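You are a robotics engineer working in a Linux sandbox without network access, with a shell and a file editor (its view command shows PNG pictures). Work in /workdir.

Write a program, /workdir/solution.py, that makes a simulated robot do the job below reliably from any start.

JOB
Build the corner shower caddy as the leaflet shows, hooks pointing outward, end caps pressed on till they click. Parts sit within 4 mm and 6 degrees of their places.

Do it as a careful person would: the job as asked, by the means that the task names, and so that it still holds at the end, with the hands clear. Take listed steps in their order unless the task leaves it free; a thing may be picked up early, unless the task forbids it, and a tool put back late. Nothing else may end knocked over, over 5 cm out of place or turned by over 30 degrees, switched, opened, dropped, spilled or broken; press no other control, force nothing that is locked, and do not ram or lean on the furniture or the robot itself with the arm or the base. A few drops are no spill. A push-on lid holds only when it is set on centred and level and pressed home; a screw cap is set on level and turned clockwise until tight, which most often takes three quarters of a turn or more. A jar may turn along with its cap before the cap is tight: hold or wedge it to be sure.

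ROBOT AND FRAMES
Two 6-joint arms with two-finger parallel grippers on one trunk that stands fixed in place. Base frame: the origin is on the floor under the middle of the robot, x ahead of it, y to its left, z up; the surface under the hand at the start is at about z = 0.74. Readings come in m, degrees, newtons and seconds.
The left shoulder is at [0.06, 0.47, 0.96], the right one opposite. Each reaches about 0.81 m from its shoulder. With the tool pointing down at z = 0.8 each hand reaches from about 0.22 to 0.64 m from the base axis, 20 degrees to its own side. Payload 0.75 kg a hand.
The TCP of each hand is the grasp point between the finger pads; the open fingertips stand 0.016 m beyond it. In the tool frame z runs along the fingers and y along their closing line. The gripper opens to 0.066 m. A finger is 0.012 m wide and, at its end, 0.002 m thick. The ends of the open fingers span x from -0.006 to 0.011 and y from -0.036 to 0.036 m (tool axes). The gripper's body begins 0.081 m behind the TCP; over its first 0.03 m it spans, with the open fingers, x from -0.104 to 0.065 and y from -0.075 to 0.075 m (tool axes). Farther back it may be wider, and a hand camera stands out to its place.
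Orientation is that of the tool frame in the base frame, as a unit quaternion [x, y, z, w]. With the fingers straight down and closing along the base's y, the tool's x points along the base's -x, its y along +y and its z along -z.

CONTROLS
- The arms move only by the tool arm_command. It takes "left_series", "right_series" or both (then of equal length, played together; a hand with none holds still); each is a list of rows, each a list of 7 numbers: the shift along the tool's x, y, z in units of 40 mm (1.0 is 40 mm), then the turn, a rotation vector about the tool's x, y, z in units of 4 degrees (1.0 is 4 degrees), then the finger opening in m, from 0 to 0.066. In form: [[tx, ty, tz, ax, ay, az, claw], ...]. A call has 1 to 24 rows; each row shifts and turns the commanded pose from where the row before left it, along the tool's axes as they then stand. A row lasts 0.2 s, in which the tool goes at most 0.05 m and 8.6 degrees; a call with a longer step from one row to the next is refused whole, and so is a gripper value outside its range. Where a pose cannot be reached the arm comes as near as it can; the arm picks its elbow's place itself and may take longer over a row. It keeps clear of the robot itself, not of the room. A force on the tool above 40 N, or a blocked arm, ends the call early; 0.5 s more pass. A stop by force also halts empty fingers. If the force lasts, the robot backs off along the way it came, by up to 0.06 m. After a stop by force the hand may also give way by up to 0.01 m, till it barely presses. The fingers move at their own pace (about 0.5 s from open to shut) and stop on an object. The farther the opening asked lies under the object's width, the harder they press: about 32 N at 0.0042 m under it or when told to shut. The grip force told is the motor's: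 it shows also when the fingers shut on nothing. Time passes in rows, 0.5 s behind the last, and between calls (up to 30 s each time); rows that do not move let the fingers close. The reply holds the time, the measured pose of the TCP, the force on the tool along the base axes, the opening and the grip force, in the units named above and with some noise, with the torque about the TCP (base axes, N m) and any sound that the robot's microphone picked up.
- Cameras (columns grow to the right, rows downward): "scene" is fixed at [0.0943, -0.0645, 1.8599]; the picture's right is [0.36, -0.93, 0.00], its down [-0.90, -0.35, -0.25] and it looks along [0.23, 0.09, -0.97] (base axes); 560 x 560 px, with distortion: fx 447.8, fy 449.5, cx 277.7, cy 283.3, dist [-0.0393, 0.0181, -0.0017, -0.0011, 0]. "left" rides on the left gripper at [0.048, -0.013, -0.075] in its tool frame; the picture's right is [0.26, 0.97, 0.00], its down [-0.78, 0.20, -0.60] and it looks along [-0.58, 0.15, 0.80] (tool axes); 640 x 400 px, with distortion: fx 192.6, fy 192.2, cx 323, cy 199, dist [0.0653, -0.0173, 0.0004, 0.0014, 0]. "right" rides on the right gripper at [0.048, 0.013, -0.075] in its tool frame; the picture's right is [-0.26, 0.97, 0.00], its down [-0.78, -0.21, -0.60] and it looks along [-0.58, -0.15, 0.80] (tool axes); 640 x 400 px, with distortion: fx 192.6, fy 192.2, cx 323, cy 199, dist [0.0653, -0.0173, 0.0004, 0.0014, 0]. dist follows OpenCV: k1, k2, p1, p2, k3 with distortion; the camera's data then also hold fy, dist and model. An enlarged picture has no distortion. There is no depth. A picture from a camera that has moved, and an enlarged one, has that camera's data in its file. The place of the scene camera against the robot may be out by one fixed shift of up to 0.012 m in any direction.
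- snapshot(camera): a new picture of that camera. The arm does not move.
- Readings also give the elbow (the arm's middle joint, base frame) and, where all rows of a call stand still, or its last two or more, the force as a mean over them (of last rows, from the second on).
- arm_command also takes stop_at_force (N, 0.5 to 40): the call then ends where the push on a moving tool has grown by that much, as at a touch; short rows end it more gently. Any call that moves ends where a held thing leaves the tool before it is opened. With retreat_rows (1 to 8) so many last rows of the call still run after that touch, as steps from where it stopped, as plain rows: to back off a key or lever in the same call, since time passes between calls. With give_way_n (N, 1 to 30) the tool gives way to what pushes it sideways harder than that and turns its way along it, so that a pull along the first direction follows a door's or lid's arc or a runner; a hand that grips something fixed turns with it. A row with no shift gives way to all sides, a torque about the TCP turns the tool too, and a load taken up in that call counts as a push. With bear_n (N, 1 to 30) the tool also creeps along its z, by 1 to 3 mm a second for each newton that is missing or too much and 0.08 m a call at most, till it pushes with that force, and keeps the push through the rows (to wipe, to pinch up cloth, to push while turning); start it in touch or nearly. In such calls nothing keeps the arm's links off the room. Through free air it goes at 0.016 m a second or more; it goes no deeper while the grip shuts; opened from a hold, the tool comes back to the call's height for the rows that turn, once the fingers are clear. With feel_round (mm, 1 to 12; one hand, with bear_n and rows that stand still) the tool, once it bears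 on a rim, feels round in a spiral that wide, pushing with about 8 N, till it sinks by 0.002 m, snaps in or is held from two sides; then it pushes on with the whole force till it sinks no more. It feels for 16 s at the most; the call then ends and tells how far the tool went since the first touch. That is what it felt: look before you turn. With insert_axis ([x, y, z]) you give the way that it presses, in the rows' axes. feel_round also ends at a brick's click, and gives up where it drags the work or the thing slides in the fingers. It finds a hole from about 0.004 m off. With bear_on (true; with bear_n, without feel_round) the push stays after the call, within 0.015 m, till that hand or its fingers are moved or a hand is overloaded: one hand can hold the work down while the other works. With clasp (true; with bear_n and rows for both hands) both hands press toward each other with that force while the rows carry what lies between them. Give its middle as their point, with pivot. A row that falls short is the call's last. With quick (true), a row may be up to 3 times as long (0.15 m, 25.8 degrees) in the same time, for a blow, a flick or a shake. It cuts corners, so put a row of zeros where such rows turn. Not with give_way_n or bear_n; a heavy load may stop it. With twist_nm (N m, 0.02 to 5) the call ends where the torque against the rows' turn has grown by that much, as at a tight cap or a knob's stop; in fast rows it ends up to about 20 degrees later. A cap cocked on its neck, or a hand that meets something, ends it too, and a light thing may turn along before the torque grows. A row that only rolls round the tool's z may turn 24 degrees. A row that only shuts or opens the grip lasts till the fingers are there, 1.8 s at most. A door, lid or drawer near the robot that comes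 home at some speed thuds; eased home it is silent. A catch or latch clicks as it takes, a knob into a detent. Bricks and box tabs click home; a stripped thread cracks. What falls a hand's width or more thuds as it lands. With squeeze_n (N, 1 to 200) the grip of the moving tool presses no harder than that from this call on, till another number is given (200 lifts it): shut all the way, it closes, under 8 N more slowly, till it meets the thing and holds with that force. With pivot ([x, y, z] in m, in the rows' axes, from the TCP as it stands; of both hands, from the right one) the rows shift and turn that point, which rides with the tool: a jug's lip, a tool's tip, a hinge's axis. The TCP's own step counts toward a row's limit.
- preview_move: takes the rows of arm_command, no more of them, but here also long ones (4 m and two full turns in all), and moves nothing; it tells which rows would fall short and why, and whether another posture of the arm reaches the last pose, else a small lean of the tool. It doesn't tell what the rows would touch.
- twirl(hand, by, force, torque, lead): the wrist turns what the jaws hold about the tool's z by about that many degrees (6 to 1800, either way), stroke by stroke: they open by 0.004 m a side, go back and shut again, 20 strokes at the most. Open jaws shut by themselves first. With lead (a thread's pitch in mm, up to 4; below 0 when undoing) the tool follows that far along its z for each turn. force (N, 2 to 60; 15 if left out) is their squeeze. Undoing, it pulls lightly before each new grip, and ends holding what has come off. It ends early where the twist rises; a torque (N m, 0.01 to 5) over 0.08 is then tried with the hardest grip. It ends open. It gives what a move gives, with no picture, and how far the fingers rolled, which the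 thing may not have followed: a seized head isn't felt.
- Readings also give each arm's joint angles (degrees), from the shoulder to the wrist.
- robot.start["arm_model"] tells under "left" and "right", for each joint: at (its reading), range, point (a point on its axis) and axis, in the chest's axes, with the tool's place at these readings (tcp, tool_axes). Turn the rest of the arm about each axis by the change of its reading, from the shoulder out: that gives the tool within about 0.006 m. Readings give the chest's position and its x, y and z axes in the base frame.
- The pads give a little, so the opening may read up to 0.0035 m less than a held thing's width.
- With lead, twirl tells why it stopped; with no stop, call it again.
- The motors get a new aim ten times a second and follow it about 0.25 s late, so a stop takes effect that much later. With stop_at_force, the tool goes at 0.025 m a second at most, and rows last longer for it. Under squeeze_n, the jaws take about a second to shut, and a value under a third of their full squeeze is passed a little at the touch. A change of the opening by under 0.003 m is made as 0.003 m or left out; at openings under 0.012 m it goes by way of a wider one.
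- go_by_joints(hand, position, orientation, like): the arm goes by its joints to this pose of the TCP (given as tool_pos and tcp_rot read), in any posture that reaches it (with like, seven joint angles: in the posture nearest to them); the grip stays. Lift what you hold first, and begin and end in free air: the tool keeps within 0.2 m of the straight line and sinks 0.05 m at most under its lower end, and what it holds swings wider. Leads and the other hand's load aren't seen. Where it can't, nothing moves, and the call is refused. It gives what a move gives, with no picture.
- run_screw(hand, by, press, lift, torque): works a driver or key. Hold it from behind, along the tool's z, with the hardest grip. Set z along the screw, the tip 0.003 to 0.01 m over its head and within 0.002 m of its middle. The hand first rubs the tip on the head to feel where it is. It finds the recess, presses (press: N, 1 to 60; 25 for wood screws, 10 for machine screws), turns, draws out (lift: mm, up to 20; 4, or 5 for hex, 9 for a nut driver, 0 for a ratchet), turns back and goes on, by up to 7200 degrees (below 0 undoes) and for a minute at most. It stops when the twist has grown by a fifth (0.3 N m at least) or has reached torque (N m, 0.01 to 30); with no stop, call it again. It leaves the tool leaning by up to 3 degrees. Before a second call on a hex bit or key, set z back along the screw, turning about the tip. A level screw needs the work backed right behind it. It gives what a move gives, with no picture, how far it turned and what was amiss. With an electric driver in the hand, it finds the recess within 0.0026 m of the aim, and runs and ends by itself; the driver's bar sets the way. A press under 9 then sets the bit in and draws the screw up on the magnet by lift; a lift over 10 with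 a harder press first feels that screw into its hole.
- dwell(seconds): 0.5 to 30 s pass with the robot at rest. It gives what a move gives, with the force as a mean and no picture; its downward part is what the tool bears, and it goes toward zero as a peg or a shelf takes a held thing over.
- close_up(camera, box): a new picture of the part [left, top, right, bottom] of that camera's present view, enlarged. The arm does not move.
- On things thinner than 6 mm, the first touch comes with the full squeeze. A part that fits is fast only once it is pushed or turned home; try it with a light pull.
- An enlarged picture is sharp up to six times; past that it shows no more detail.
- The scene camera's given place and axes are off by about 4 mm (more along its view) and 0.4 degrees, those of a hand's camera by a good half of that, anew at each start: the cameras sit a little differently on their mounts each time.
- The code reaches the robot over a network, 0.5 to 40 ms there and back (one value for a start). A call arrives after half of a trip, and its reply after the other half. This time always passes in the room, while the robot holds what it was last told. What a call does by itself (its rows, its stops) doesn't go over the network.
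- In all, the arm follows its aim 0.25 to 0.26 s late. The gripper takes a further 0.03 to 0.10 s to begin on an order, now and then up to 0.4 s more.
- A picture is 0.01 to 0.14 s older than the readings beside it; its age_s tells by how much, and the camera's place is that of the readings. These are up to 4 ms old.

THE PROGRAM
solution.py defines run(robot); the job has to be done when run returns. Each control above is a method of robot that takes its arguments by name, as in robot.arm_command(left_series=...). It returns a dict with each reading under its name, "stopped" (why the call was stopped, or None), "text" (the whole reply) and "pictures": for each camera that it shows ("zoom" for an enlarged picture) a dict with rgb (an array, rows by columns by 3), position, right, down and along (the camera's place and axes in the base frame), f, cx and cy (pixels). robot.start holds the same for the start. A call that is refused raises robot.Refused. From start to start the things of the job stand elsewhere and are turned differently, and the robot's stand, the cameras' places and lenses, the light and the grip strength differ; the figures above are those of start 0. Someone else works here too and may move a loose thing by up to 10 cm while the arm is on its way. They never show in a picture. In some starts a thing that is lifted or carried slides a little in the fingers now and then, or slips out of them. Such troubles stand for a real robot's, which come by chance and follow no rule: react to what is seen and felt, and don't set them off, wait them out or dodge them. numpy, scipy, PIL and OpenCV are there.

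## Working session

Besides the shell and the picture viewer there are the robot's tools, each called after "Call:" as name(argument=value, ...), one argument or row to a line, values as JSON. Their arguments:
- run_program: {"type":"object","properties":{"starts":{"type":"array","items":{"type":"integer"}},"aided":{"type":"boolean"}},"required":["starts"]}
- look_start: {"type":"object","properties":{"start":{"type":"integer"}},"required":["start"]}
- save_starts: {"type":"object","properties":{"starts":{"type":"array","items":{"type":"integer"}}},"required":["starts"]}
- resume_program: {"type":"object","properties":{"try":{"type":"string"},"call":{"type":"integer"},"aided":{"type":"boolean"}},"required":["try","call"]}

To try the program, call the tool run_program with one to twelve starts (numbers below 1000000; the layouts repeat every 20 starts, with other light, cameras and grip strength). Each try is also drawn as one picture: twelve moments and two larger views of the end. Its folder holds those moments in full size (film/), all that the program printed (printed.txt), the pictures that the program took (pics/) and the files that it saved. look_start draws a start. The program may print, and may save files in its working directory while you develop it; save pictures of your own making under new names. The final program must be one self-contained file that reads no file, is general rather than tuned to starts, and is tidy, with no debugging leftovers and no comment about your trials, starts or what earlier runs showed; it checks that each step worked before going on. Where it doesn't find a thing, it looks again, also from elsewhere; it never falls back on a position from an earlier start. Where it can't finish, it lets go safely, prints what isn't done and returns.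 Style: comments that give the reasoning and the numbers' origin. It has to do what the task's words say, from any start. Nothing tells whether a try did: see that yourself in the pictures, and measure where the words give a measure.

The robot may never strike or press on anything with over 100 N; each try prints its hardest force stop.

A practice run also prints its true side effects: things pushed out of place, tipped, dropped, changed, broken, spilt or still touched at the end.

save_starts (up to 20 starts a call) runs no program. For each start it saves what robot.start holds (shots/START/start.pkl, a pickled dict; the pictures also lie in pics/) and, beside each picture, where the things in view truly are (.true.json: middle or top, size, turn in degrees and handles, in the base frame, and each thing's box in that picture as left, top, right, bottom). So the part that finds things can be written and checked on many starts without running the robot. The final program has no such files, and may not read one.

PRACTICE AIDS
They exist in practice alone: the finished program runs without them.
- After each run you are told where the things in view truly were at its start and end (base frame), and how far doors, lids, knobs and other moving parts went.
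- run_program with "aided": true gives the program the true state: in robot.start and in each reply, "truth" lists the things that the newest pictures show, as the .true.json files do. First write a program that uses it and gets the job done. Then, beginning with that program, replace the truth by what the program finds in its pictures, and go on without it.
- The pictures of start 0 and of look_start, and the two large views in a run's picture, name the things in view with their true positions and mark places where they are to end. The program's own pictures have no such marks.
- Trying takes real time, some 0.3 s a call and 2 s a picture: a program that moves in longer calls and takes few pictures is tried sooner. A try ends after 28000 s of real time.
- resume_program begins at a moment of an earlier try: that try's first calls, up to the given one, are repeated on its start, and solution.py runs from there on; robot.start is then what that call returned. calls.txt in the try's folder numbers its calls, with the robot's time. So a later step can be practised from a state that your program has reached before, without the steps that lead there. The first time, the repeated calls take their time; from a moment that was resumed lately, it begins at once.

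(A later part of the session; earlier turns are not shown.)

View /tmp/m.png

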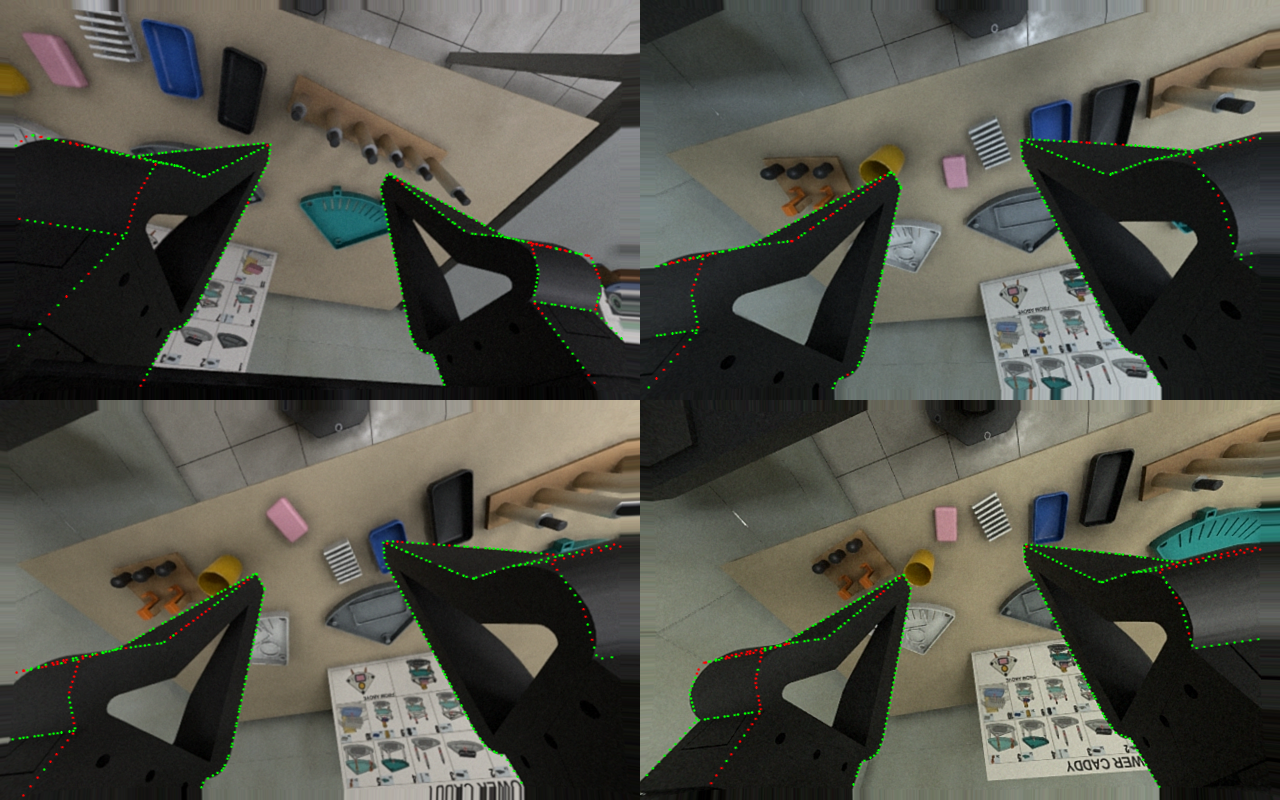

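```bash
cd /workdir
cp dev/s5_world.py /tmp/s5_bak.py; mv dev/patch.py dev/patch_drops.py; python3 - <<'E'
p='dev/s5_world.py';s=open(p).read()
def rep(a,b,n=1):
    global s
    assert s.count(a)>=1,a
    s=s.replace(a,b,n)
def cut(a,b,new):
    global s
    i=s.index(a);j=s.index(b,i);s=s[:i]+new+s[j:]
rep('''def outline(view, bodies):
    """A mask of the pixels that the bodies cover."""''','''def outline(view, bodies, colour=None):
    """A mask of the pixels that the bodies cover, or only their parts that have about the given colour."""''')
rep("            if len(corners) > 2:","            if len(corners) > 2 and (colour is None or length(tone(solid.colour) - tone(colour)) < 0.55):")
rep('''CELL = 0.004
''','''def resemblance(contrast, colour):
    """0 to 1: how well tones, taken against that of the table, suit a colour."""
    weight = np.array([0.5, 1, 1])  # brightness changes with the light, hue much less
    wanted = (tone(0.9 * np.array(colour)) - tone(TABLE_COLOUR)) * weight
    return np.clip(1.2 - length(contrast * weight - wanted) ** 2 / (0.7 * wanted @ wanted), 0, 1)


CELL = 0.004
''')
cut('''        weight = np.array([0.5, 1, 1])  # brightness changes with the light, hue much less
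        wanted = (tone(0.9 * np.array(thing''','''        found.sort(''','''        plan = self.plan_view(view, resemblance(contrast, thing.colour) * free, np.median(thing.cloud[:, 2]))
        near, found = self.well_seen(view, PLAN), []
        for T in (turn("z", yaw) for yaw in range(0, thing.period or 1, 12)):
            shape = stencil(apply(T, thing.cloud)).astype(np.float32)
            border = cv2.dilate(shape, np.ones((7, 7))) - shape
            response = cv2.filter2D(plan, -1, shape / shape.sum() - 0.7 * border / border.sum(),
                                    borderType=cv2.BORDER_CONSTANT)
            peaks = near & (response > 0.25) & (response == cv2.dilate(response, np.ones((15, 15))))
            found += [(value, pose(point) @ T) for value, point in zip(response[peaks], PLAN[peaks])]
''')
rep('''        self.cloud = surface(solids, 4)
''','''        self.cloud = surface(solids, 4)
        # What catches the eye: the whole thing, but of a steel leg only its dark spigot.
        self.colour = next(solid.colour for solid in solids if solid.colour is not STEEL)
        self.mark = surface([solid for solid in solids if solid.colour is self.colour], 4)
''')
rep('''    def locate(self, arm):''','''    def stray_patches(self, thing, view):
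        """Points behind the patches of a thing's colour and size that nothing known accounts for."""
        everything = self.sights([view], [])[0][2]
        accounted = cv2.dilate(outline(view, everything, thing.colour).astype(np.uint8), np.ones((5, 5)))
        mask = (resemblance(self.contrast(view)[0], thing.colour) > 0.9) & view.valid & (accounted == 0)
        _, _, stats, pixels = (cv2.connectedComponentsWithStats(mask.astype(np.uint8)))
        rays = np.c_[(pixels - view.centre) / view.f, np.ones(len(pixels))] @ view.T[:3, :3].T
        depth = np.minimum(cast(view, everything, pixels)[0], (view.T[2, 3] - TABLE_Z) / np.maximum(-rays[:, 2], 0.1))
        points = view.T[:3, 3] + depth[:, None] * rays
        size = np.sqrt(stats[:, cv2.CC_STAT_AREA]) * depth / view.f / np.ptp(thing.mark, 0).mean()
        points = points[(size > 0.35) & (size < 2.2) & self.well_seen(view, points)]
        return sorted(points, key=lambda point: length((point - thing.T[:3, 3])[:2]))[:3]

    def tumbles(self, thing, view, point):
        """Of many ways in which a thing might lie or lean in front of a point, the few that suit the view best.
        It has either fallen as far as that point, or been caught just under where it was lost."""
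        random, eye, rests = self.estimate.random, view.T[:3, 3], thing.rests()
        floors = point[2], max(point[2], apply(thing.T, thing.cloud)[:, 2].min() - 0.02)
        shifts, found = np.mgrid[-6:7:1.5, -6:7:1.5].reshape(2, -1).T, []
        for trial in range(1200):
            lean = random.normal(0, random.choice([3, 18]) * DEG, 2)
            T = from_vector(np.r_[0, 0, 0, lean, 0]) @ turn("z", random.uniform(0, 360)) @ rests[trial % len(rests)]
            mark = apply(T, thing.mark).mean(0)
            height = random.choice(floors) + mark[2] - apply(T, thing.cloud)[:, 2].min()
            T = pose(point + (eye - point) * (height - point[2]) / (eye - point)[2] - mark) @ T
            thing.put(None, T, np.zeros(6))
            lines = Lines(view, [thing], spacing=8.0, probe=2.5)
            if len(lines.points):
                scores = lines.score(lines.pixels[:, None] + shifts * lines.scale, 2.5) / np.sqrt(len(lines.points))
                found.append((scores.max(), shift(*view.T[:3, :2] @ shifts[scores.argmax()]) @ T))
        best = []
        for _, T in sorted(found, key=lambda guess: -guess[0]):
            if len(best) < 10 and all(deviation(thing, T, other)[2:].max() > 12 for other in best):
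                best.append(T)
        return best

    def find_fallen(self, thing, arm, view):
        """A thing that has fallen may lie anyhow, and on anything."""
        start, group = self.estimate.save(), self.group(thing)
        for point in self.stray_patches(thing, view):
            near, fits = self.close_up(arm, point[None], 1.3 * length(thing.cloud - thing.mark.mean(0)).max() / MM), []
            for T in self.tumbles(thing, near, point):
                self.estimate.restore(start)
                thing.put(None, T, spread(10, 10, 10, 10))
                self.estimate.fit(self.sights([near], [thing]), (5, 4, 2.5, 1.2))
                (share,), (count,) = self.support([near], [thing])
                fits.append(((share - 0.5) * np.sqrt(count), share, self.estimate.save()))
            _, share, state = max(fits, key=lambda fit: fit[0], default=(0, 0, start))
            self.estimate.restore(state)
            dev.note('   FALLEN', thing.name, point, share, thing.T[:3, 3], round(tilt_of(thing.T)), np.array([f[1] for f in fits]))  #D
            dev.show([near], group, self, 'fallen')  #D
            if share > 0.7:
                for member in group:
                    member.known = True
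                return
            self.estimate.restore(start)

    def locate(self, arm):''')
cut('''    def survey(self):''','''        for x, y in ((0.5, 0.31)''','''    def calibrate(self, arm):
        """The fingers are always in the same place, and so tell how the camera sits on its mount."""
        wide = View(self.robot.start["pictures"][arm.side], arm.camera)
        cloud = finger_cloud(arm.width)
        ends = self.close_up(arm, apply(arm.hand.T, cloud[cloud[:, 2] > -0.02]), 4)
        for view, doubt in ((wide, 3), (wide, 3), (ends, 1.5)):
            arm.camera.loosen(spread(doubt, doubt, 0, 0))
            self.match([view], [arm.fingers], [arm.fingers], reaches=(5, 3, 1.5), enough=0.95)
            dev.note('  CAL', arm.side, self.agreement([view], [arm.fingers]), self.estimate.state[arm.camera.slot][:3] / MM)  #D
        arm.camera.loosen(spread(0.3, 0.3, 0.2, 0.2))

    def survey(self):
        for arm in self.arms:
            self.calibrate(arm)
''')
open(p,'w').write(s)
p='dev/s4_arm.py';s=open(p).read()
rep('axes.as_matrix()), spread(2.5, 2.5, 0.2, 0.2))','axes.as_matrix()), np.zeros(6))')
open(p,'w').write(s)
E
cat > dev/tdrop.py <<'E'
import os;os.environ['OMP_NUM_THREADS']=os.environ['OPENBLAS_NUM_THREADS']='1'
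exec(open('/workdir/dev/why.py').read())
import cv2,time;cv2.setNumThreads(1)
os.makedirs('/tmp/dr/v',exist_ok=True);m.dev.out='/tmp/dr'
class N:n=0
m.dev.robot=N
for fn in sorted(glob.glob('/workdir/runs/024_start'+sys.argv[1]+'/v/*_drop.pkl')):
    b,((view,near),thing,home)=m.dev.unsnap(fn,None)
    if len(sys.argv)>2 and not any(x in thing.name for x in sys.argv[2:]): continue
    N.n=int(fn.split('start')[1][0])*1000+int(os.path.basename(fn)[:4])
    def cu(arm,pts,margin):
        p=apply(inv(near.T),pts[0]);c=near.pixels(p);r=margin*MM*near.f/p[2];k=np.clip(200/r,1,5*view.f/near.f)
        M=np.array([[k,0,320-k*c[0]],[0,k,200-k*c[1]]])
        return View(dict(rgb=cv2.warpAffine(near.rgb,M,(640,400),flags=cv2.INTER_CUBIC,borderMode=cv2.BORDER_REPLICATE),f=near.f*k,cx=(M@np.r_[near.centre,1])[0],cy=(M@np.r_[near.centre,1])[1]),near.camera)
    b.close_up=cu
    b.find_fallen(thing,[a for a in b.arms if a.camera is view.camera][0],view)
    if not thing.known: print(N.n,'NOT FOUND',thing.name)
E
rm -rf /tmp/dr; (python3 dev/tdrop.py "[012]" > /tmp/a.txt 2>&1 & python3 dev/tdrop.py "[345]" > /tmp/b.txt 2>&1; wait); cat /tmp/a.txt /tmp/b.txt | sed 's/  */ /g; s/0\././g; s/FALLEN //' | cut -c1-130
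```

```text
 86 4 long leg [.34 .45 .74] .8 [.32 .45 .75] 0 [.8 .52 .58 .55 .51 .58 .54 .53 .47 .45]
101 10 hook [ .29 -.37 .78] .91 [ .29 -.37 .82] 8 [.91 .5 .6 .49 .65 .49 .54 .58 .9 .55]
115 13 end cap [ .23 -.35 .75] 1.0 [ .23 -.35 .75] 5 [1. .68 .68 .87 .71 .78 .74 .63 .79 .9 ]
132 16 short leg [.22 .34 .74] .47 [.23 .35 .77] 2 [.35 .47 .36 .45 .32 .37 .34 .35 .43 .35]
132 19 short leg [.37 .27 .74] .41 [.44 .27 .78] 120 [.3 .3 .41 .34 .26 .27 .23 .28 .27 .37]
132 21 short leg [.43 .38 .74] .5 [.43 .39 .75] 34 [.35 .33 .47 .4 .5 .31 .37 .31 .34 .4 ]
132 NOT FOUND short leg
147 25 brush pot [ .34 -.22 .74] .95 [ .3 -.25 .76] 86 [.37 .64 .59 .95 .95 .6 .39 .6 .53 .37]
160 36 drain grid [.18 .04 .74] .08 [.19 .01 .77] 93 [.09 .04 .04 .08 .03 .01 .03 .03 .08 .07]
160 NOT FOUND drain grid
173 43 hook [ .28 -.43 .77] .89 [ .29 -.43 .8 ] 3 [.89 .84 .49 .72 .48 .56 .41 .52 .63 .46]
1050 46 long leg [.49 .39 .74] .88 [.43 .4 .75] 0 [.88 .53 .57 .46 .63 .66 .61 .39 .45 .6 ]
1064 49 hook [ .34 -.49 1.08] .95 [ .3 -.48 1.09] 56 [.38 .42 .4 .51 .47 .5 .95 .05 .02 .12]
1078 51 end cap [ .37 -.46 .75] 1.0 [ .37 -.46 .75] 15 [1. .9 .91 .9 .77 .8 .86 .78 .85 .78]
1095 55 short leg [.45 .28 .74] .89 [.42 .3 .75] 0 [.89 .63 .57 .84 .49 .53 .51 .57 .66 .36]
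1111 59 brush pot [ .5 -.3 .74] .56 [ .5 -.29 .73] 30 [.55 .26 .48 .56 .36 .48 .46 .33 .46 .31]
1111 NOT FOUND brush pot
1124 72 drain grid [ .27 -.1 .74] .43 [ .28 -.12 .78] 107 [.43 .28 .38 .26 .31 .24 .31 .22 .23 .15]
1124 NOT FOUND drain grid
1139 79 hook [ .42 -.43 .75] .55 [ .4 -.44 .81] 3 [.41 .38 .37 .5 .42 .27 .33 .39 .46 .55]
1139 86 hook [ .42 -.46 .75] .58 [ .41 -.47 .79] 11 [.35 .43 .58 .47 .42 .43 .58 .54 .33 .47]
1139 89 hook [ .35 -.45 1.08] .84 [ .35 -.42 1.08] 85 [.41 .24 .21 .59 .84 .34 .33 .16 .15 .21]
1154 91 end cap [ .36 -.51 .75] 1.0 [ .36 -.51 .75] 17 [1. .89 .92 .89 .81 .79 .57 .87 .73 .81]
2055 95 long leg [.47 .19 .74] .86 [.43 .25 .75] 14 [.86 .86 .61 .53 .69 .51 .5 .63 .64 .43]
2069 NOT FOUND hook
2084 98 end cap [ .39 -.49 .75] 1.0 [ .39 -.49 .75] 16 [1. .87 .78 .86 .75 .86 .83 .9 .75 .87]
2102 101 short leg [.44 .4 .74] .82 [.41 .4 .75] 0 [.82 .81 .51 .47 .43 .59 .4 .52 .49 .45]
2117 106 brush pot [ .4 -.29 .74] .63 [ .4 -.27 .76] 41 [.53 .27 .63 .36 .47 .43 .31 .42 .34 .3 ]
2117 NOT FOUND brush pot
2131 NOT FOUND drain grid
2147 113 hook [ .42 -.55 .74] .62 [ .41 -.52 .81] 34 [.62 .47 .41 .57 .46 .43 .53 .39 .52 .28]
2147 NOT FOUND hook
2161 116 end cap [ .36 -.4 .75] 1.0 [ .36 -.4 .75] 11 [1. .84 .86 .9 .76 .85 .86 .92 .63 .84]
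3048 4 long leg [.44 .21 .74] .81 [.42 .22 .75] 15 [.81 .77 .4 .81 .69 .37 .48 .32 .35 .29]
3062 11 hook [ .36 -.56 .74] .82 [ .35 -.56 .76] 85 [.82 .6 .58 .6 .48 .76 .44 .54 .63 .78]
3077 13 end cap [ .37 -.39 .75] 1.0 [ .37 -.39 .75] 12 [1. .92 .85 .69 .88 .8 .75 .82 .73 .86]
3094 17 short leg [.44 .31 .74] .85 [.41 .32 .75] 0 [.85 .66 .52 .67 .51 .6 .36 .42 .41 .64]
3108 21 brush pot [ .45 -.3 .74] .56 [ .46 -.29 .74] 35 [.47 .56 .41 .47 .47 .45 .29 .28 .28 .43]
3108 NOT FOUND brush pot
3121 33 drain grid [ .34 -.1 .74] .53 [ .33 -.12 .77] 14 [.49 .46 .53 .44 .45 .27 .42 .34 .42 .37]
3121 NOT FOUND drain grid
3134 40 hook [ .36 -.56 .74] .72 [ .35 -.56 .74] 96 [.61 .55 .66 .72 .46 .57 .45 .62 .58 .46]
3150 43 end cap [ .36 -.44 .75] 1.0 [ .36 -.44 .75] 11 [1. .92 1. .84 .81 .93 .63 .87 .89 .77]
4048 47 long leg [.46 .2 .74] .7 [.44 .2 .75] 23 [.59 .37 .43 .36 .49 .56 .53 .7 .41 .41]
4062 53 hook [ .4 -.41 .77] .85 [ .4 -.41 .8 ] 5 [.85 .58 .63 .63 .53 .83 .52 .54 .44 .46]
4076 56 end cap [ .34 -.45 .75] 1.0 [ .35 -.45 .75] 11 [1. .89 .86 .79 1. .9 .8 1. .71 .86]
4093 60 short leg [.46 .22 .74] .84 [.45 .22 .77] 29 [.47 .45 .48 .84 .47 .47 .49 .48 .51 .52]
4108 64 brush pot [ .38 -.28 .74] .62 [ .38 -.27 .74] 25 [.54 .62 .21 .42 .59 .26 .26 .39 .39 .26]
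4108 NOT FOUND brush pot
4121 76 drain grid [ .37 -.1 .74] .54 [ .37 -.12 .77] 16 [.41 .48 .46 .54 .39 .37 .35 .37 .29 .42]
4121 NOT FOUND drain grid
4134 82 hook [ .36 -.47 .75] .72 [ .34 -.47 .78] 72 [.72 .72 .55 .73 .64 .45 .46 .75 .51 .51]
5049 86 long leg [.36 .25 .75] .92 [.38 .27 .76] 23 [.92 .57 .5 .5 .68 .54 .42 .52 .44 .52]
5075 88 end cap [ .36 -.46 .75] 1.0 [ .37 -.46 .75] 17 [1. .91 .87 .93 .79 .78 .81 .87 .83 .83]
5092 92 short leg [.42 .14 .74] .91 [.38 .17 .75] 0 [.91 .55 .91 .63 .52 .49 .62 .66 .65 .5 ]
5107 96 brush pot [ .48 -.23 .74] .88 [ .44 -.25 .76] 86 [.88 .76 .61 .57 .59 .54 .44 .6 .41 .5 ]
5120 108 drain grid [ .26 -.09 .74] .34 [ .26 -.09 .78] 113 [.34 .12 .33 .29 .31 .13 .19 .21 .09 .21]
5120 119 drain grid [ .22 -.02 .74] .44 [ .21 -.04 .78] 104 [.17 .19 .44 .22 .31 .29 .17 .31 .29 .38]
5120 NOT FOUND drain grid
5143 121 end cap [ .34 -.37 .75] 1.0 [ .34 -.37 .75] 15 [1. .8 .81 .86 .88 .86 .68 .9 .82 .78]
```

```bash
cd /workdir && python3 - <<'E'
p='dev/s5_world.py';s=open(p).read()
def rep(a,b,n=1):
    global s
    assert s.count(a)>=1,a
    s=s.replace(a,b,n)
def cut(a,b,new):
    global s
    i=s.index(a);j=s.index(b,i);s=s[:i]+new+s[j:]
cut('''        mask = (resemblance(self.contrast(view)[0]''','''        rays = np.c_[(pixels - view.centre) / view.f, np.ones(len(pixels))] @''','''        mask = resemblance(self.contrast(view)[0], thing.colour) > 0.9
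        mask &= view.valid & (accounted == 0) & ~outline(view, [arm.fingers for arm in self.arms])
        mask = cv2.morphologyEx(mask.astype(np.uint8), cv2.MORPH_CLOSE, np.ones((5, 5)))
        _, _, stats, pixels = cv2.connectedComponentsWithStats(mask)
''')
cut('''        random, eye, rests = self.estimate.random''','''    def find_fallen''','''        random, eye, rests = self.estimate.random, view.T[:3, 3], thing.rests()
        floors = point[2], max(point[2], apply(thing.T, thing.cloud)[:, 2].min() - 0.025)
        shifts = np.mgrid[-5:6, -5:6].reshape(2, -1).T * (1 + np.ptp(thing.mark, 0).mean() / 0.04)
        mark = thing.mark.mean(0)

        def leant(T, degrees):
            middle = pose(apply(T, mark))
            return middle @ from_vector(np.r_[0, 0, 0, random.normal(0, degrees * DEG, 3)]) @ inv(middle) @ T

        def thrown(rest):
            T = leant(turn("z", random.uniform(0, 360)) @ rest, random.choice([2, 18]))
            height = random.choice(floors) + apply(T, mark)[2] - apply(T, thing.cloud)[:, 2].min()
            return pose(point + (eye - point) * (height - point[2]) / (eye - point)[2] - apply(T, mark)) @ T

        def rated(T):
            thing.put(None, T, np.zeros(6))
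            lines = Lines(view, [thing], spacing=8.0, probe=2.5)
            if not len(lines.points):
                return 0.0, T
            scores = lines.score(lines.pixels[:, None] + shifts * lines.scale, 4.5) / np.sqrt(len(lines.points))
            # Where the picture leaves it open, a thing more likely rests than leans.
            steady = max(rest[2, :3] @ T[2, :3] for rest in rests)
            return scores.max() * (1 + 0.1 * steady ** 60), shift(*view.T[:3, :2] @ shifts[scores.argmax()]) @ T

        found, best = [rated(thrown(rests[trial % len(rests)])) for trial in range(1000)], []
        for degrees in (0, 8, 4):
            found += [rated(leant(T, degrees)) for T in best for _ in range(15)]
            best = []
            for _, T in sorted(found, key=lambda guess: -guess[0]):
                if len(best) < 12 and all(deviation(thing, T, other)[2:].max() > 15 for other in best):
                    best.append(T)
        return best[:6]

''')
open(p,'w').write(s)
E
rm -rf /tmp/dr; (python3 dev/tdrop.py "[012]" hook cap pot long > /tmp/a.txt 2>&1 & python3 dev/tdrop.py "[345]" hook cap pot long > /tmp/b.txt 2>&1; wait); cat /tmp/a.txt /tmp/b.txt | sed 's/  */ /g; s/0\././g; s/FALLEN //' | cut -c1-130; python3 mont.py /tmp/m.png 4 0.6 /tmp/dr/v/{1139,2147,3062,3134,4134,4048,0147,0101}*
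```

```text
 86 5 long leg [.34 .45 .74] .8 [.32 .45 .75] 0 [.8 .53 .57 .58 .48 .47]
101 13 hook [ .29 -.37 .78] .89 [ .29 -.37 .82] 8 [.89 .83 .56 .89 .48 .5 ]
115 16 end cap [ .23 -.35 .75] .85 [ .23 -.37 .78] 139 [.76 .61 .87 .85 .51 .66]
147 23 brush pot [ .34 -.22 .74] .95 [ .3 -.25 .76] 86 [.95 .71 .38 .62 .55 .76]
173 31 hook [ .28 -.43 .77] .91 [ .29 -.43 .8 ] 3 [.85 .91 .71 .87 .6 .55]
1050 36 long leg [.49 .39 .74] .92 [.43 .4 .75] 0 [.92 .54 .64 .5 .52 .65]
1064 39 hook [ .34 -.49 1.08] .55 [ .32 -.49 1.07] 82 [.42 .55 .08 .41 .43 .44]
1064 NOT FOUND hook
1078 42 end cap [ .37 -.46 .75] 1.0 [ .38 -.46 .75] 18 [.86 .66 1. .79 .71 .77]
1111 49 brush pot [ .5 -.3 .74] .63 [ .51 -.28 .75] 42 [.34 .33 .35 .63 .53 .53]
1111 NOT FOUND brush pot
1139 58 hook [ .42 -.43 .75] .66 [ .42 -.46 .77] 104 [.66 .62 .62 .52 .44 .33]
1139 66 hook [ .42 -.46 .75] .82 [ .42 -.43 .76] 86 [.82 .82 .79 .8 .8 .78]
1154 69 end cap [ .36 -.51 .75] 1.0 [ .36 -.51 .75] 14 [1. .43 .88 .87 .67 1. ]
2055 73 long leg [.47 .19 .74] .87 [.43 .25 .75] 14 [.87 .54 .63 .49 .69 .56]
2069 NOT FOUND hook
2084 77 end cap [ .39 -.49 .75] 1.0 [ .39 -.49 .75] 20 [.9 1. .71 .65 .76 .84]
2117 83 brush pot [ .4 -.29 .74] .65 [ .39 -.27 .74] 26 [.56 .66 .23 .65 .56 .37]
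2117 NOT FOUND brush pot
2147 91 hook [ .46 -.54 .74] .7 [ .45 -.54 .75] 93 [.7 .5 .38 .72 .72 .7 ]
2161 94 end cap [ .36 -.4 .75] .87 [ .36 -.41 .79] 126 [.85 .62 .88 .83 .68 .87]
3048 5 long leg [.44 .21 .74] .78 [.44 .21 .76] 26 [.78 .62 .41 .51 .38 .36]
3062 13 hook [ .36 -.56 .74] .81 [ .35 -.56 .76] 85 [.81 .71 .76 .79 .8 .59]
3077 17 end cap [ .37 -.39 .75] 1.0 [ .38 -.39 .75] 16 [.92 .58 1. .75 .77 .85]
3108 23 brush pot [ .45 -.3 .74] .67 [ .46 -.29 .76] 43 [.29 .34 .57 .57 .67 .59]
3108 NOT FOUND brush pot
3134 32 hook [ .36 -.56 .74] .65 [ .35 -.56 .75] 83 [.65 .62 .62 .6 .65 .58]
3134 40 hook [ .44 -.28 .74] .58 [ .42 -.32 .79] 116 [.58 .55 .54 .49 .48 .56]
3134 NOT FOUND hook
3150 43 end cap [ .36 -.44 .75] .93 [ .36 -.44 .75] 1 [.93 .69 .85 .66 .8 .79]
4048 48 long leg [.47 .2 .74] .75 [.42 .18 .74] 22 [.44 .75 .44 .38 .3 .34]
4062 56 hook [ .4 -.41 .77] .85 [ .4 -.41 .8 ] 5 [.79 .85 .61 .6 .65 .68]
4076 59 end cap [ .34 -.45 .75] .89 [ .34 -.45 .75] 1 [.89 .73 .57 .81 .85 .7 ]
4108 66 brush pot [ .38 -.28 .74] .84 [ .35 -.29 .74] 0 [.84 .32 .39 .51 .21 .58]
4134 75 hook [ .36 -.47 .75] .83 [ .35 -.47 .76] 53 [.8 .7 .74 .83 .74 .45]
5049 79 long leg [.36 .25 .75] .92 [.38 .27 .76] 23 [.92 .63 .47 .39 .5 .46]
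5075 82 end cap [ .36 -.46 .75] 1.0 [ .37 -.46 .75] 17 [1. .91 .9 .71 .75 .69]
5107 89 brush pot [ .48 -.23 .74] .86 [ .43 -.25 .76] 86 [.86 .7 .74 .7 .57 .56]
5143 93 end cap [ .34 -.37 .75] .83 [ .33 -.39 .79] 137 [.81 .58 .83 .73 .7 .82]
```

View /tmp/m.png

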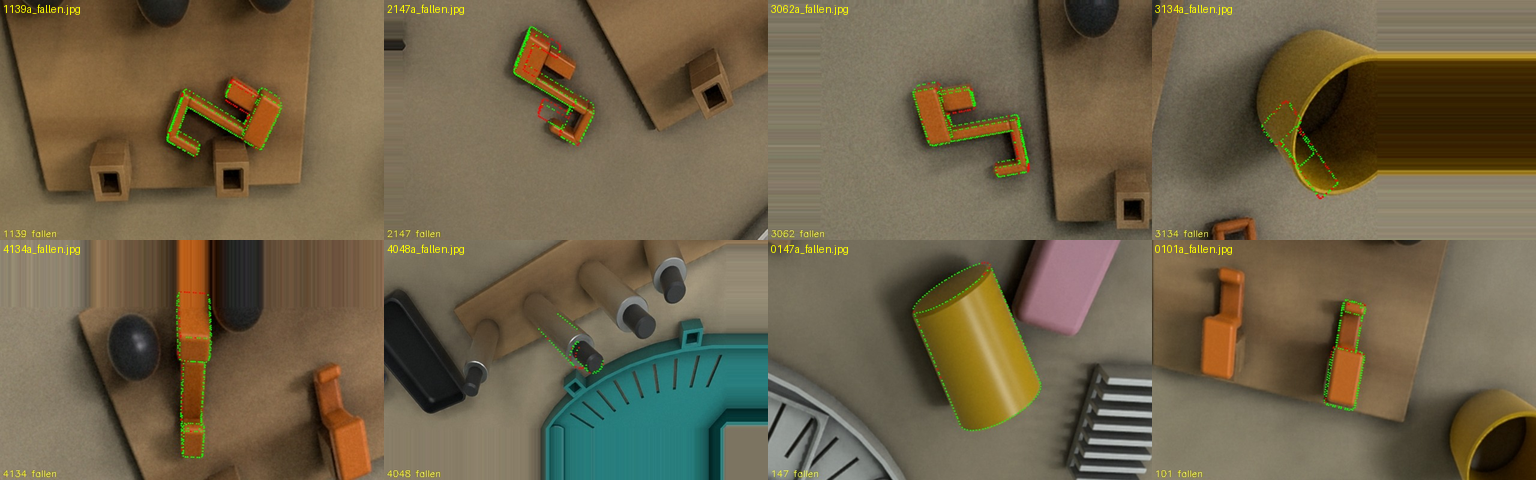

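```bash
cd /workdir && cat > dev/hookfit.py <<'E'
import os;os.environ['OMP_NUM_THREADS']='1'
exec(open('/workdir/dev/why.py').read())
m.dev.quiet=True;m.dev.out='/tmp/dr'
class N:n=0
m.dev.robot=N
B=np.array([((-7, 7), (-14.7, 7.3), (0, 12)), ((-5, 5), (-14.6, -10), (-32.9, 1)),((-5, 5), (-32.6, -10), (-32.9, -28.9)), ((-5, 5), (-32.6, -28), (-32.9, -16.4)),((-4, 4), (-4, 4), (-14, 1))],float);RAD=[1.9,1.1,1.1,1.1,1.0]
# parameter -> (box,axis,side,sign)
P={'barY0':[(1,1,0,1)],'barY1':[(1,1,1,1),(2,1,1,1)],'bot':[(1,2,0,1),(2,2,0,1),(3,2,0,1)],'botTop':[(2,2,1,1)],'tipY0':[(2,1,0,1),(3,1,0,1)],'tipY1':[(3,1,1,1)],'tipZ':[(3,2,1,1)],
   'Jw':[(k,0,s,2*s-1) for k in(1,2,3) for s in(0,1)],'pinY0':[(4,1,0,1)],'pinY1':[(4,1,1,1)],'pinZ':[(4,2,0,1)],'pinW':[(4,0,0,-1),(4,0,1,1)],'top':[(0,2,1,1)]}
S=[]
for fn in ['024_start1/v/0139','024_start3/v/0062','024_start2/v/0147','024_start3/v/0150','024_start1/v/0154','024_start2/v/0161','024_start1/v/0078']:
    b,((view,near),thing,home)=m.dev.unsnap(f'/workdir/runs/{fn}_drop.pkl',None)
    h=[h for h in b.hooks if not h.known][-1];best=(0,)
    for p in b.stray_patches(h,near):
        st=b.estimate.save()
        for T in b.tumbles(h,near,p):
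            b.estimate.restore(st);h.put(None,T,spread(10,5,10,10));b.estimate.fit(b.sights([near],[h]),(5,4,2.5,1.2));best=max(best,(b.agreement([near],[h]),b.estimate.save()),key=lambda x:x[0])
        b.estimate.restore(st)
    print(fn,best[0])
    if best[0]>.72: b.estimate.restore(best[1]);S.append((b,[near],h,4))
for pic in sorted(glob.glob('/workdir/runs/021_start[246]/v/*a_*_hook.jpg')):
    b,(views,h)=m.dev.unsnap(pic.split('a_')[0]+'_look.pkl',None);b.match(views,b.known(),[h],enough=.7);S.append((b,views,h,1))
for it in range(5):
    sol=[Solid(block(*x,r),ORANGE) for x,r in zip(B,RAD)];H=np.eye(len(P))*.5;g=np.zeros(len(P));ag=[]
    for b,views,h,W in S:
        h.solids=sol;h.put(None,h.T,spread(2,2,2,2));b.estimate.fit(b.sights(views,[h]),(2,1.2));ag.append(b.agreement(views,[h]));A=[];r=[];w=[]
        for sg in b.sights(views,[h]):
            L=Lines(*sg,spacing=2.5)
            if not len(L.points):continue
            L.measure(max(3,1.8*L.scale));J=np.einsum('pc,pcu->pu',L.normal,L.motion(b.estimate))[:,h.slot]*MM/L.scale
            k=np.argmax(L.weights*np.exp(-.5*(L.places/L.scale/1.0)**2),1);i=np.arange(len(k));res=L.places[i,k]/L.scale
            D=np.zeros((len(k),len(P)))
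            for j,v in enumerate(P.values()):
                for bx,ax,sd,sn in v: D[:,j]+=sn*J[:,ax]*((L.source[:,0]==bx)&(np.abs(L.local[:,ax]/MM-B[bx,ax,sd])<RAD[bx]+.05))
            A.append(np.c_[J*[1,1,1,30,30,30],D]);r.append(res);w.append(W*L.weights[i,k]*(.3+.7*L.signed)/(1+(res/(.6 if it<2 else .3))**2))
        A,r,w=map(np.concatenate,(A,r,w));M=A.T@(A*w[:,None]);v=A.T@(w*r);K=M[6:,:6]@np.linalg.inv(M[:6,:6]+np.eye(6)*.05)
        H+=M[6:,6:]-K@M[:6,6:];g+=v[6:]-K@v[:6]
    d=np.linalg.solve(H,g)
    for x,v in zip(d,P.values()):
        for bx,ax,sd,sn in v:B[bx,ax,sd]+=sn*x
    print(np.round(ag[:6],2),round(np.mean(ag[7:]),3))
print({k:round(B[v[-1][:3]],2) for k,v in P.items()})
E
python3 dev/hookfit.py
```

```text
024_start1/v/0139 0.8455371459112774
024_start3/v/0062 0.8465879938429962
024_start2/v/0147 0.8533154722036166
024_start3/v/0150 0.896
024_start1/v/0154 0.8199498117942284
024_start2/v/0161 0.9138543516873888
024_start1/v/0078 0.7670054730258012
[0.85 0.84 0.83 0.9  0.83 0.92] 0.846
[0.9  0.9  0.94 0.94 0.82 0.93] 0.875
[0.91 0.91 0.93 0.95 0.86 0.93] 0.889
[0.91 0.91 0.94 0.93 0.86 0.93] 0.889
[0.92 0.91 0.93 0.92 0.87 0.93] 0.89
{'barY0': -14.54, 'barY1': -9.85, 'bot': -33.57, 'botTop': -29.37, 'tipY0': -32.43, 'tipY1': -27.78, 'tipZ': -16.65, 'Jw': 5.11, 'pinY0': -2.75, 'pinY1': 5.3, 'pinZ': -14.72, 'pinW': 4.14, 'top': 11.99}
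```

```bash
cd /workdir && python3 - <<'E'
def rep(a,b,n=1):
    global s
    assert s.count(a)>=1,a
    s=s.replace(a,b,n)
def cut(a,b,new):
    global s
    i=s.index(a);j=s.index(b,i);s=s[:i]+new+s[j:]
p='dev/s2_parts.py';s=open(p).read()
cut('''    boxes = [((-7, 7), (-14.7''','''    return [Solid(block(*box), ORANGE)''','''    boxes = [((-7, 7), (-16, 6), (0, 12), 1.9), ((-5, 5), (-15.8, -11.2), (-33.5, 1), 1.1),
             ((-5, 5), (-33.7, -11.2), (-33.5, -29.4), 1.1), ((-5, 5), (-33.7, -29.1), (-33.5, -16.7), 1.1),
             ((-4, 4), (-4, 4), (-HOOK_PIN, 1), 1.0)]
''')
rep("HOOK_PIN, PAN_FLOOR, GRID_HEIGHT = 14.0","HOOK_PIN, PAN_FLOOR, GRID_HEIGHT = 14.6")
rep("shift(x, 33.7, 48.4)","shift(x, 35, 48.4)")
rep("block((x - 7.7, x + 7.7), (25.5, 42.5), (10, 48))","block((x - 8.3, x + 8.3), (26.5, 43), (10, 48))")
open(p,'w').write(s)
p='dev/harness.py';s=open(p).read();rep("'hook':(0,-13,-11)","'hook':(0,-14.3,-11)");open(p,'w').write(s)
p='dev/s1_geom.py';s=open(p).read()
rep('''def yaw_of(T):''','''def crossing(a, b, c, d):
    """The gap between the lines through a, b and through c, d, and the point midway across it."""
    s, t = np.linalg.lstsq(np.c_[b - a, c - d], c - a, rcond=None)[0]
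    one, two = a + s * (b - a), c + t * (d - c)
    return length(two - one), (one + two) / 2


def yaw_of(T):''')
open(p,'w').write(s)

p='dev/s5_world.py';s=open(p).read()
cut('''        """Upright, and the ways it may lie''','''                R = Rotation.align_vectors''','''        """The ways it can stand or lie, upright first: on a face of its hull that its middle is over."""
        planes = ConvexHull(np.concatenate([solid.vertices for solid in self.solids])).equations
        middle, found = self.cloud.mean(0), []
        heights = -planes @ np.r_[middle, 1]
        for height, down in sorted(zip(heights, planes[:, :3]), key=lambda face: (face[1][2] > -0.999, face[0])):
            new = all(apply(turned, down) @ rest[2, :3] > -0.8 for rest in found for turned in self.likenesses)
            new &= self.name != "soap" or down[2] < 0.5  # it is the same both ways up
            if new and (height < 0.04 or not found) and np.all(planes @ np.r_[middle + height * down, 1] < 1e-5):
''')
cut('''        return sorted(points, key=lambda point: length((point - thing.T[:3, 3])[:2]))[:3]''','''        found, best = [rated(''','''        away = length((points - thing.T[:3, 3])[:, :2])
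        return points[np.argsort(away)][np.sort(away) < 0.4]

    def tumbles(self, thing, views, point):
        """Of many ways in which a thing might lie or lean with its mark at a point, the few that suit the views best."""
        random, rests, mark = self.estimate.random, [np.eye(4), *thing.rests()], thing.mark.mean(0)
        shifts = random.normal(0, 1.5 * MM + np.ptp(thing.mark, 0).mean() / 10, (200, 3))

        def leant(T, degrees):
            middle = pose(apply(T, mark))
            return middle @ from_vector(np.r_[0, 0, 0, random.normal(0, degrees * DEG, 3)]) @ inv(middle) @ T

        def thrown(rest):
            T = leant(turn("z", random.uniform(0, 360)) @ rest, random.choice([2, 18]))
            return pose(point - apply(T, mark)) @ T

        def rated(T):
            thing.put(None, T, np.zeros(6))
            scores = np.zeros(len(shifts))
            for lines in (Lines(view, [thing], spacing=8.0, probe=2.5) for view in views):
                if len(lines.points):
                    pixels = lines.pixels[:, None] + shifts @ lines.view.T[:3, :2] * lines.scale / MM
                    scores += lines.score(pixels, 4.5) / np.sqrt(len(pixels))
            # Where the pictures leave it open, a thing more likely rests than leans.
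            steady = max(rest[2, :3] @ T[2, :3] for rest in rests)
            return scores.max() * (1 + 0.1 * steady ** 60), pose(shifts[scores.argmax()]) @ T

''')
cut('''    def find_fallen(self''','''    def locate(self, arm):''','''    def find_fallen(self, thing, arm, view):
        """A thing that has fallen may lie anyhow, and on anything. It takes two views to tell where and how."""
        size, camera = 1.3 * length(thing.cloud - thing.mark.mean(0)).max() / MM, view.T
        points = self.stray_patches(thing, view)[:2]
        for point, first in [(point, self.close_up(arm, point[None], size)) for point in points]:
            # The first view is tied to the nearest landmark, and so stays good while the hand moves on.
            landmark = min(self.standing(), key=lambda other: length(other.T[:3, 3] - point))
            self.tripod.put(landmark, camera, spread(1, 1, 0.1, 0.1))
            first.camera = self.tripod
            arm, view = self.glance(point + 0.02 * UP, *self.other_angle(arm, point, unit(point - camera[:3, 3])))
            crossings = [crossing(camera[:3, 3], point, view.T[:3, 3], other) for other in self.stray_patches(thing, view)]
            gap, middle = min(((gap, middle) for gap, middle in crossings if TABLE_Z - 0.01 < middle[2] < TABLE_Z + 0.28),
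                              key=lambda option: option[0], default=(np.inf, None))
            dev.note('   crossing', point, gap, middle)  #D
            if gap < 0.015 and self.make_out(thing, [first, self.close_up(arm, middle[None], size)], middle):
                for member in self.group(thing):
                    member.known = True
                return

    def make_out(self, thing, views, point):
        start, fits = self.estimate.save(), []
        for T in self.tumbles(thing, views, point):
            self.estimate.restore(start)
            thing.put(None, T, spread(10, 10, 10, 10))
            self.estimate.fit(self.sights(views, [thing]), (5, 4, 2.5, 1.2))
            (share,), (count,) = self.support(views, [thing])
            fits.append(((share - 0.5) * np.sqrt(count), self.estimate.save()))
        self.estimate.restore(max(fits, key=lambda fit: fit[0])[1])
        thing.loosen(spread(2, 2, 4, 4))
        agreement = self.match(views, self.known() + [thing], [thing])
        dev.note('   FALLEN', thing.name, agreement, thing.T[:3, 3], round(tilt_of(thing.T)), np.array([f[0] for f in fits]))  #D
        dev.show(views, [thing], self, 'fallen')  #D
        dev.compare(self, [thing])  #D
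        if agreement < 0.68:
            self.estimate.restore(start)
        return agreement >= 0.68

''')
rep("        self.table, self.leads = np.zeros(PLAN.shape[:2], bool), []","        self.table, self.leads, self.tripod = np.zeros(PLAN.shape[:2], bool), [], Body(self.estimate)")
rep('''        if length(self.other(arm).hand.T[:2, 3] - T[:2, 3]) < 0.35:''','''        obstacles = self.obstacles()
        while room(obstacles, apply(T, np.r_[HAND_CLOUD, finger_cloud(0)])) < 20:
            T = lifted(T, 20)
        if length(self.other(arm).hand.T[:2, 3] - T[:2, 3]) < 0.35:''')
cut('''    def scan(self, point):''','''        for thing in self.missing():''','''    def other_angle(self, arm, point, sight):
        """A tilt and a heading within reach from which to see a point across an earlier line of sight."""
        def merit(angles):
            T = aimed(point, angles[1], angles[0]) @ shift(-20, 0, -300)
            return min(arm.ease(T), 0) - max(T[:3, 2] @ sight, 0.7) + self.estimate.random.uniform(0, 0.1)

        return max(((tilt, arm.bearing(point) + swing) for tilt in (10, 30, 45, 55) for swing in range(-75, 76, 25)),
                   key=merit)

    def scan(self, point):
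        """Look round a point for whatever is missing, and note where the table shows."""
        arm, view = self.glance(np.array(point))
''')
rep('''        dev.show([view], self.known(), self, 'survey')  #D
''','''        dev.show([view], self.known(), self, 'survey')  #D
        fallen = [thing for thing in self.missing() if thing.fallen]
        if fallen:
            self.find_fallen(min(fallen, key=lambda thing: length(thing.T[:3, 3] - point)), arm, view)
''')
rep("            self.scan((x, y))\n            self.scan((x, -y))","            self.scan((x, y, TABLE_Z))\n            self.scan((x, -y, TABLE_Z))")
rep('''        self.leads.append((thing, thing.T[:3, 3]))
        for member''','''        self.leads.append((thing, np.r_[thing.T[:2, 3], max(TABLE_Z, thing.T[2, 3] - 0.04)]))
        for member''')
open(p,'w').write(s)

p='dev/s6_task.py';s=open(p).read()
rep("            # A hook's weight draws its head to the outer side of the socket.\n","")
rep("socket @ shift(0, -1.1)","socket")
rep("-3.7","-5",9)
cut('''class Hold:''','''def holds(thing):''','''class Hold:
    """A way to hold a part: the tool's pose on it, how wide it is there, and how far to open on the way."""

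    def __init__(self, pinch, width, opening, cost):
        self.tool, self.width, self.opening, self.cost = pinch @ inv(PINCH), width, opening, cost
        self.text = ((pinch[:3, 3] / MM).round(), round(180 - tilt_of(pinch)), width)  #D


def pinch_at(x, y, tips, heading, tilt):
    """The fingers close level, over (x, y) of a part, and their tips come down to the given height on it.
    A tilt gives reach and lets the camera see under the part."""
    return aimed(np.array([x, y, tips + 6 * np.cos(tilt * DEG) + 7 * abs(np.sin(tilt * DEG))]) * MM, heading, tilt)


''')
rep("Hold(x, y, tips, heading, tilt, width, opening, cost +","Hold(pinch_at(x, y, tips, heading, tilt), width, opening, cost +")
rep('''22, 36, 10, tilts=(45, 50, 60))
''','''22, 36, 10, tilts=(45, 50, 60))
        # Once it has fallen: by its head from any side, or end to end so as to roll it over.
        for tilt in range(0, 360, 15) if thing.fallen else ():
            found.append(Hold(shift(0, -5, 6) @ aimed((0, 0, 0), 90, tilt) @ shift(z=-2), 14, 28, 7))
            found.extend(Hold(shift(x, -13.5, -10.7) @ turn("x", 90) @ turn("y", tilt), 45.5, 60, 8) for x in (-5, 5))
''')
cut('''        return [Hold(-9 * np.sin''','''            for heading in range(0, 360, 30) for tilt''','''        return [Hold(pinch_at(-9 * np.sin(tilt * DEG), 0, thing.height - 1 - tilt / 10, 0, tilt), 3, 8, (tilt / 10) ** 2)
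                for tilt in range(0, 41, 5)]
    post = np.array(max(POSTS, key=lambda post: thing.T[2, :2] @ post))
    return [Hold(pinch_at(*(post - 30 * unit(post)), TRAY_FLOOR + 2, heading, tilt), 0, 0, (tilt / 20) ** 2)
''')
rep('''        if ease < (-2 if arm.held else 1) or arm.ease(lifted(T, 45)) < (-8 if arm.held else -5):
            return np.inf''','''        if ease < 1 or arm.ease(lifted(T, 45)) + spare < -5 or abs(T[2, 1]) > 0.45:
            return np.inf''')
rep('''        ease = arm.ease(T)
''','''        # A plan keeps a little in hand, since a thing never sits in the fingers quite as planned.
        spare = 3 if arm.held else 0
        ease = arm.ease(T) + spare
''')
rep('''        # A plan keeps a little room in hand, since a thing never sits in the fingers quite as planned.
        if gap < (1 if arm.held else 1.8):
            return np.inf
        return 12 / gap''','''        return np.inf if gap + spare / 3 < 1.8 else 12 / gap''')
cut('''    def coax(self''','''        # A cap stops 2 mm short''','''    def coax(self, arm, T, place):
        """Let a hook down into its socket. The shelf tips under a third of a newton there, far less than
        the arm can feel. So the wrist goes round in small circles, which find the hole and keep the pin
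        from binding, and the shelf is watched. Returns whether the hook went in."""
        bench, hook, shelf = self.bench, arm.held, place.on.thing
        angles = np.linspace(0, 4 * np.pi, 13)
        circles = np.pad(np.c_[np.cos(angles), np.sin(angles)], ((0, 1), (3, 1)))
        height, sag = HOOK_PIN + 2, 1.5  # circling also frees the arm's own joints, and lets it sink
        for goal in (10, 5, 1, 0):
            for radius in (0.25, 0.5):  # degrees: 1 and 2 mm at the fingertips
                heights = np.interp(np.arange(len(circles)), [0, 9], [height, goal + sag])
                arm.follow([arm.joints_for(lifted(T, up)) for up in heights] + radius * circles)
                height = heights[-1]
                shelf.loosen(spread(0.3, 1.5, 2.5, 0.3))
                arm.grip.loosen(IN_GRIP / 3)
                views = bench.inspect(shelf, bench.arms, others=[hook])
                sag = np.clip(height - arm.miss(T, arm.load_point)[2], 0, 5)
                dev.look(bench, views, shelf, 'coax')  #D
                dev.note('    coax', goal, radius, arm.miss(T, arm.load_point), tilt_of(shelf.T), deviation(hook, hook.T, place.T))  #D
                if np.all(deviation(hook, hook.T, place.T)[:2] < [2, 1.2]):
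                    return True
                if tilt_of(shelf.T) < 1.3 and bench.agreement(views, [shelf]) > 0.6:
                    break
            else:
                return False
        return deviation(hook, hook.T, place.T)[1] < 3

    def insert(self, arm, T, place):
        if arm.held in self.bench.hooks and place.on:
            return self.coax(arm, T, place)
''')
cut('''        """Move a thing to a free spot from which''','''            for arm in sorted(bench.arms, key=lambda arm: length(arm.shoulder - thing.T''','''        """Move a thing to a free spot from which it can later be taken to its goal.
        If it has toppled and no single move will do, turn it over on any other side."""
        bench, rests = self.bench, thing.rests()
        dev.note('ASIDE', thing.name)  #D
        aims = [(rest, goal) for rest in rests]
        aims += [(rest, None) for rest in bench.estimate.random.permutation(rests) if rest[2, :3] @ thing.T[2, :3] < 0.9]
        for rest, then in aims if tilt_of(thing.T) > 30 else aims[:1]:
''')
rep("if plan and (goal is None or self.choose(thing, T, goal, bench.arms)):","if plan and (then is None or self.choose(thing, T, then, bench.arms)):")
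rep("dev.note('  spot', T[:3, 3], yaw_of(T))","dev.note('  spot', T[:3, 3], yaw_of(T), T[2, :3], then is None)")
rep('''            if not plan:
                return self.put_aside(thing, lifted''','''            if not plan:
                self.setbacks += 1
                return self.put_aside(thing, lifted''')
rep('''                upset = True
                self.setbacks += 1
''','''                self.setbacks += 2 if upset and self.bench.missing() else 1
                upset = True
''')
rep("        dev.note(' choose', thing.name","        best and dev.note(' choose', thing.name")
open(p,'w').write(s)
E
cat > /tmp/w.py <<'E'
exec(open('/workdir/dev/why.py').read())
import pickle
class R: start=pickle.load(open(f'/workdir/shots/0/start.pkl','rb'))
b=Bench(R)
for t in {t.name:t for t in b.things}.values(): print(t.name,[(r[2,:3].round(2),round(r[2,3]*1e3,1)) for r in t.rests()], t.rests()[0][:2,3].round(4))
E
python3 /tmp/w.py | sed 's/array//g; s/  */ /g'
```

```text
hook shelf [(([0., 0., 1.]), 0.0), (([-0., 0., -1.]), 20.0)] [-0. 0.02]
soap shelf [(([0., 0., 1.]), 0.0), (([-0., 0., -1.]), 20.0)] [-0. 0.02]
base [(([0., 0., 1.]), -2.0), (([-0., 0., -1.]), 26.0)] [-0. 0.02]
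soap pan [(([0., 0., 1.]), 0.0), (([-0., 0., -1.]), 20.0), (([-0. , -1. , 0.06]), 26.8)] [ 0. -0.]
drip pan [(([0., 0., 1.]), 0.0), (([-0., 0., -1.]), 22.0), (([-0. , -1. , 0.05]), 26.8)] [ 0. -0.]
brush pot [(([0., 0., 1.]), 0.0), (([-0.08, -1. , 0.05]), 22.5), (([-0., 0., -1.]), 70.0)] [-0. -0.]
soap [(([0., 0., 1.]), 0.0), (([-0., -1., 0.]), 20.0), (([-1., 0., 0.]), 31.0)] [-0. -0.]
drain grid [(([0., 0., 1.]), 0.0), (([-0., 0., -1.]), 25.0), (([-0., -1., 0.]), 22.9), (([1., 0., 0.]), 35.0)] [ 0. -0.]
board [(([0., 0., 1.]), 0.0), (([ 0. , 0.44, -0.9 ]), 31.5)] [-0. -0.]
rack [(([0., 0., 1.]), 0.0), (([-0., 0., -1.]), 10.0), (([-0., -1., 0.]), 24.1)] [-0. -0.]
hook [(([0., 0., 1.]), 33.5), (([-1. , 0. , 0.06]), 6.9), (([1. , 0. , 0.06]), 6.9), (([ 0. , 0.85, -0.53]), 19.2), (([-0. , -0.78, 0.63]), 11.9), (([-0., 0., -1.]), 12.0)] [-0. 0.01]
end cap [(([0., 0., 1.]), 0.0), (([-0.11, -0.99, 0.04]), 9.9), (([-0.01, -0.13, -0.99]), 32.9)] [-0. -0.]
long leg [(([0., 0., 1.]), 0.0), (([-0.11, -0.99, 0. ]), 9.9)] [-0. -0.]
short leg [(([0., 0., 1.]), 0.0), (([-0.11, -0.99, 0. ]), 9.9)] [-0. -0.]
```

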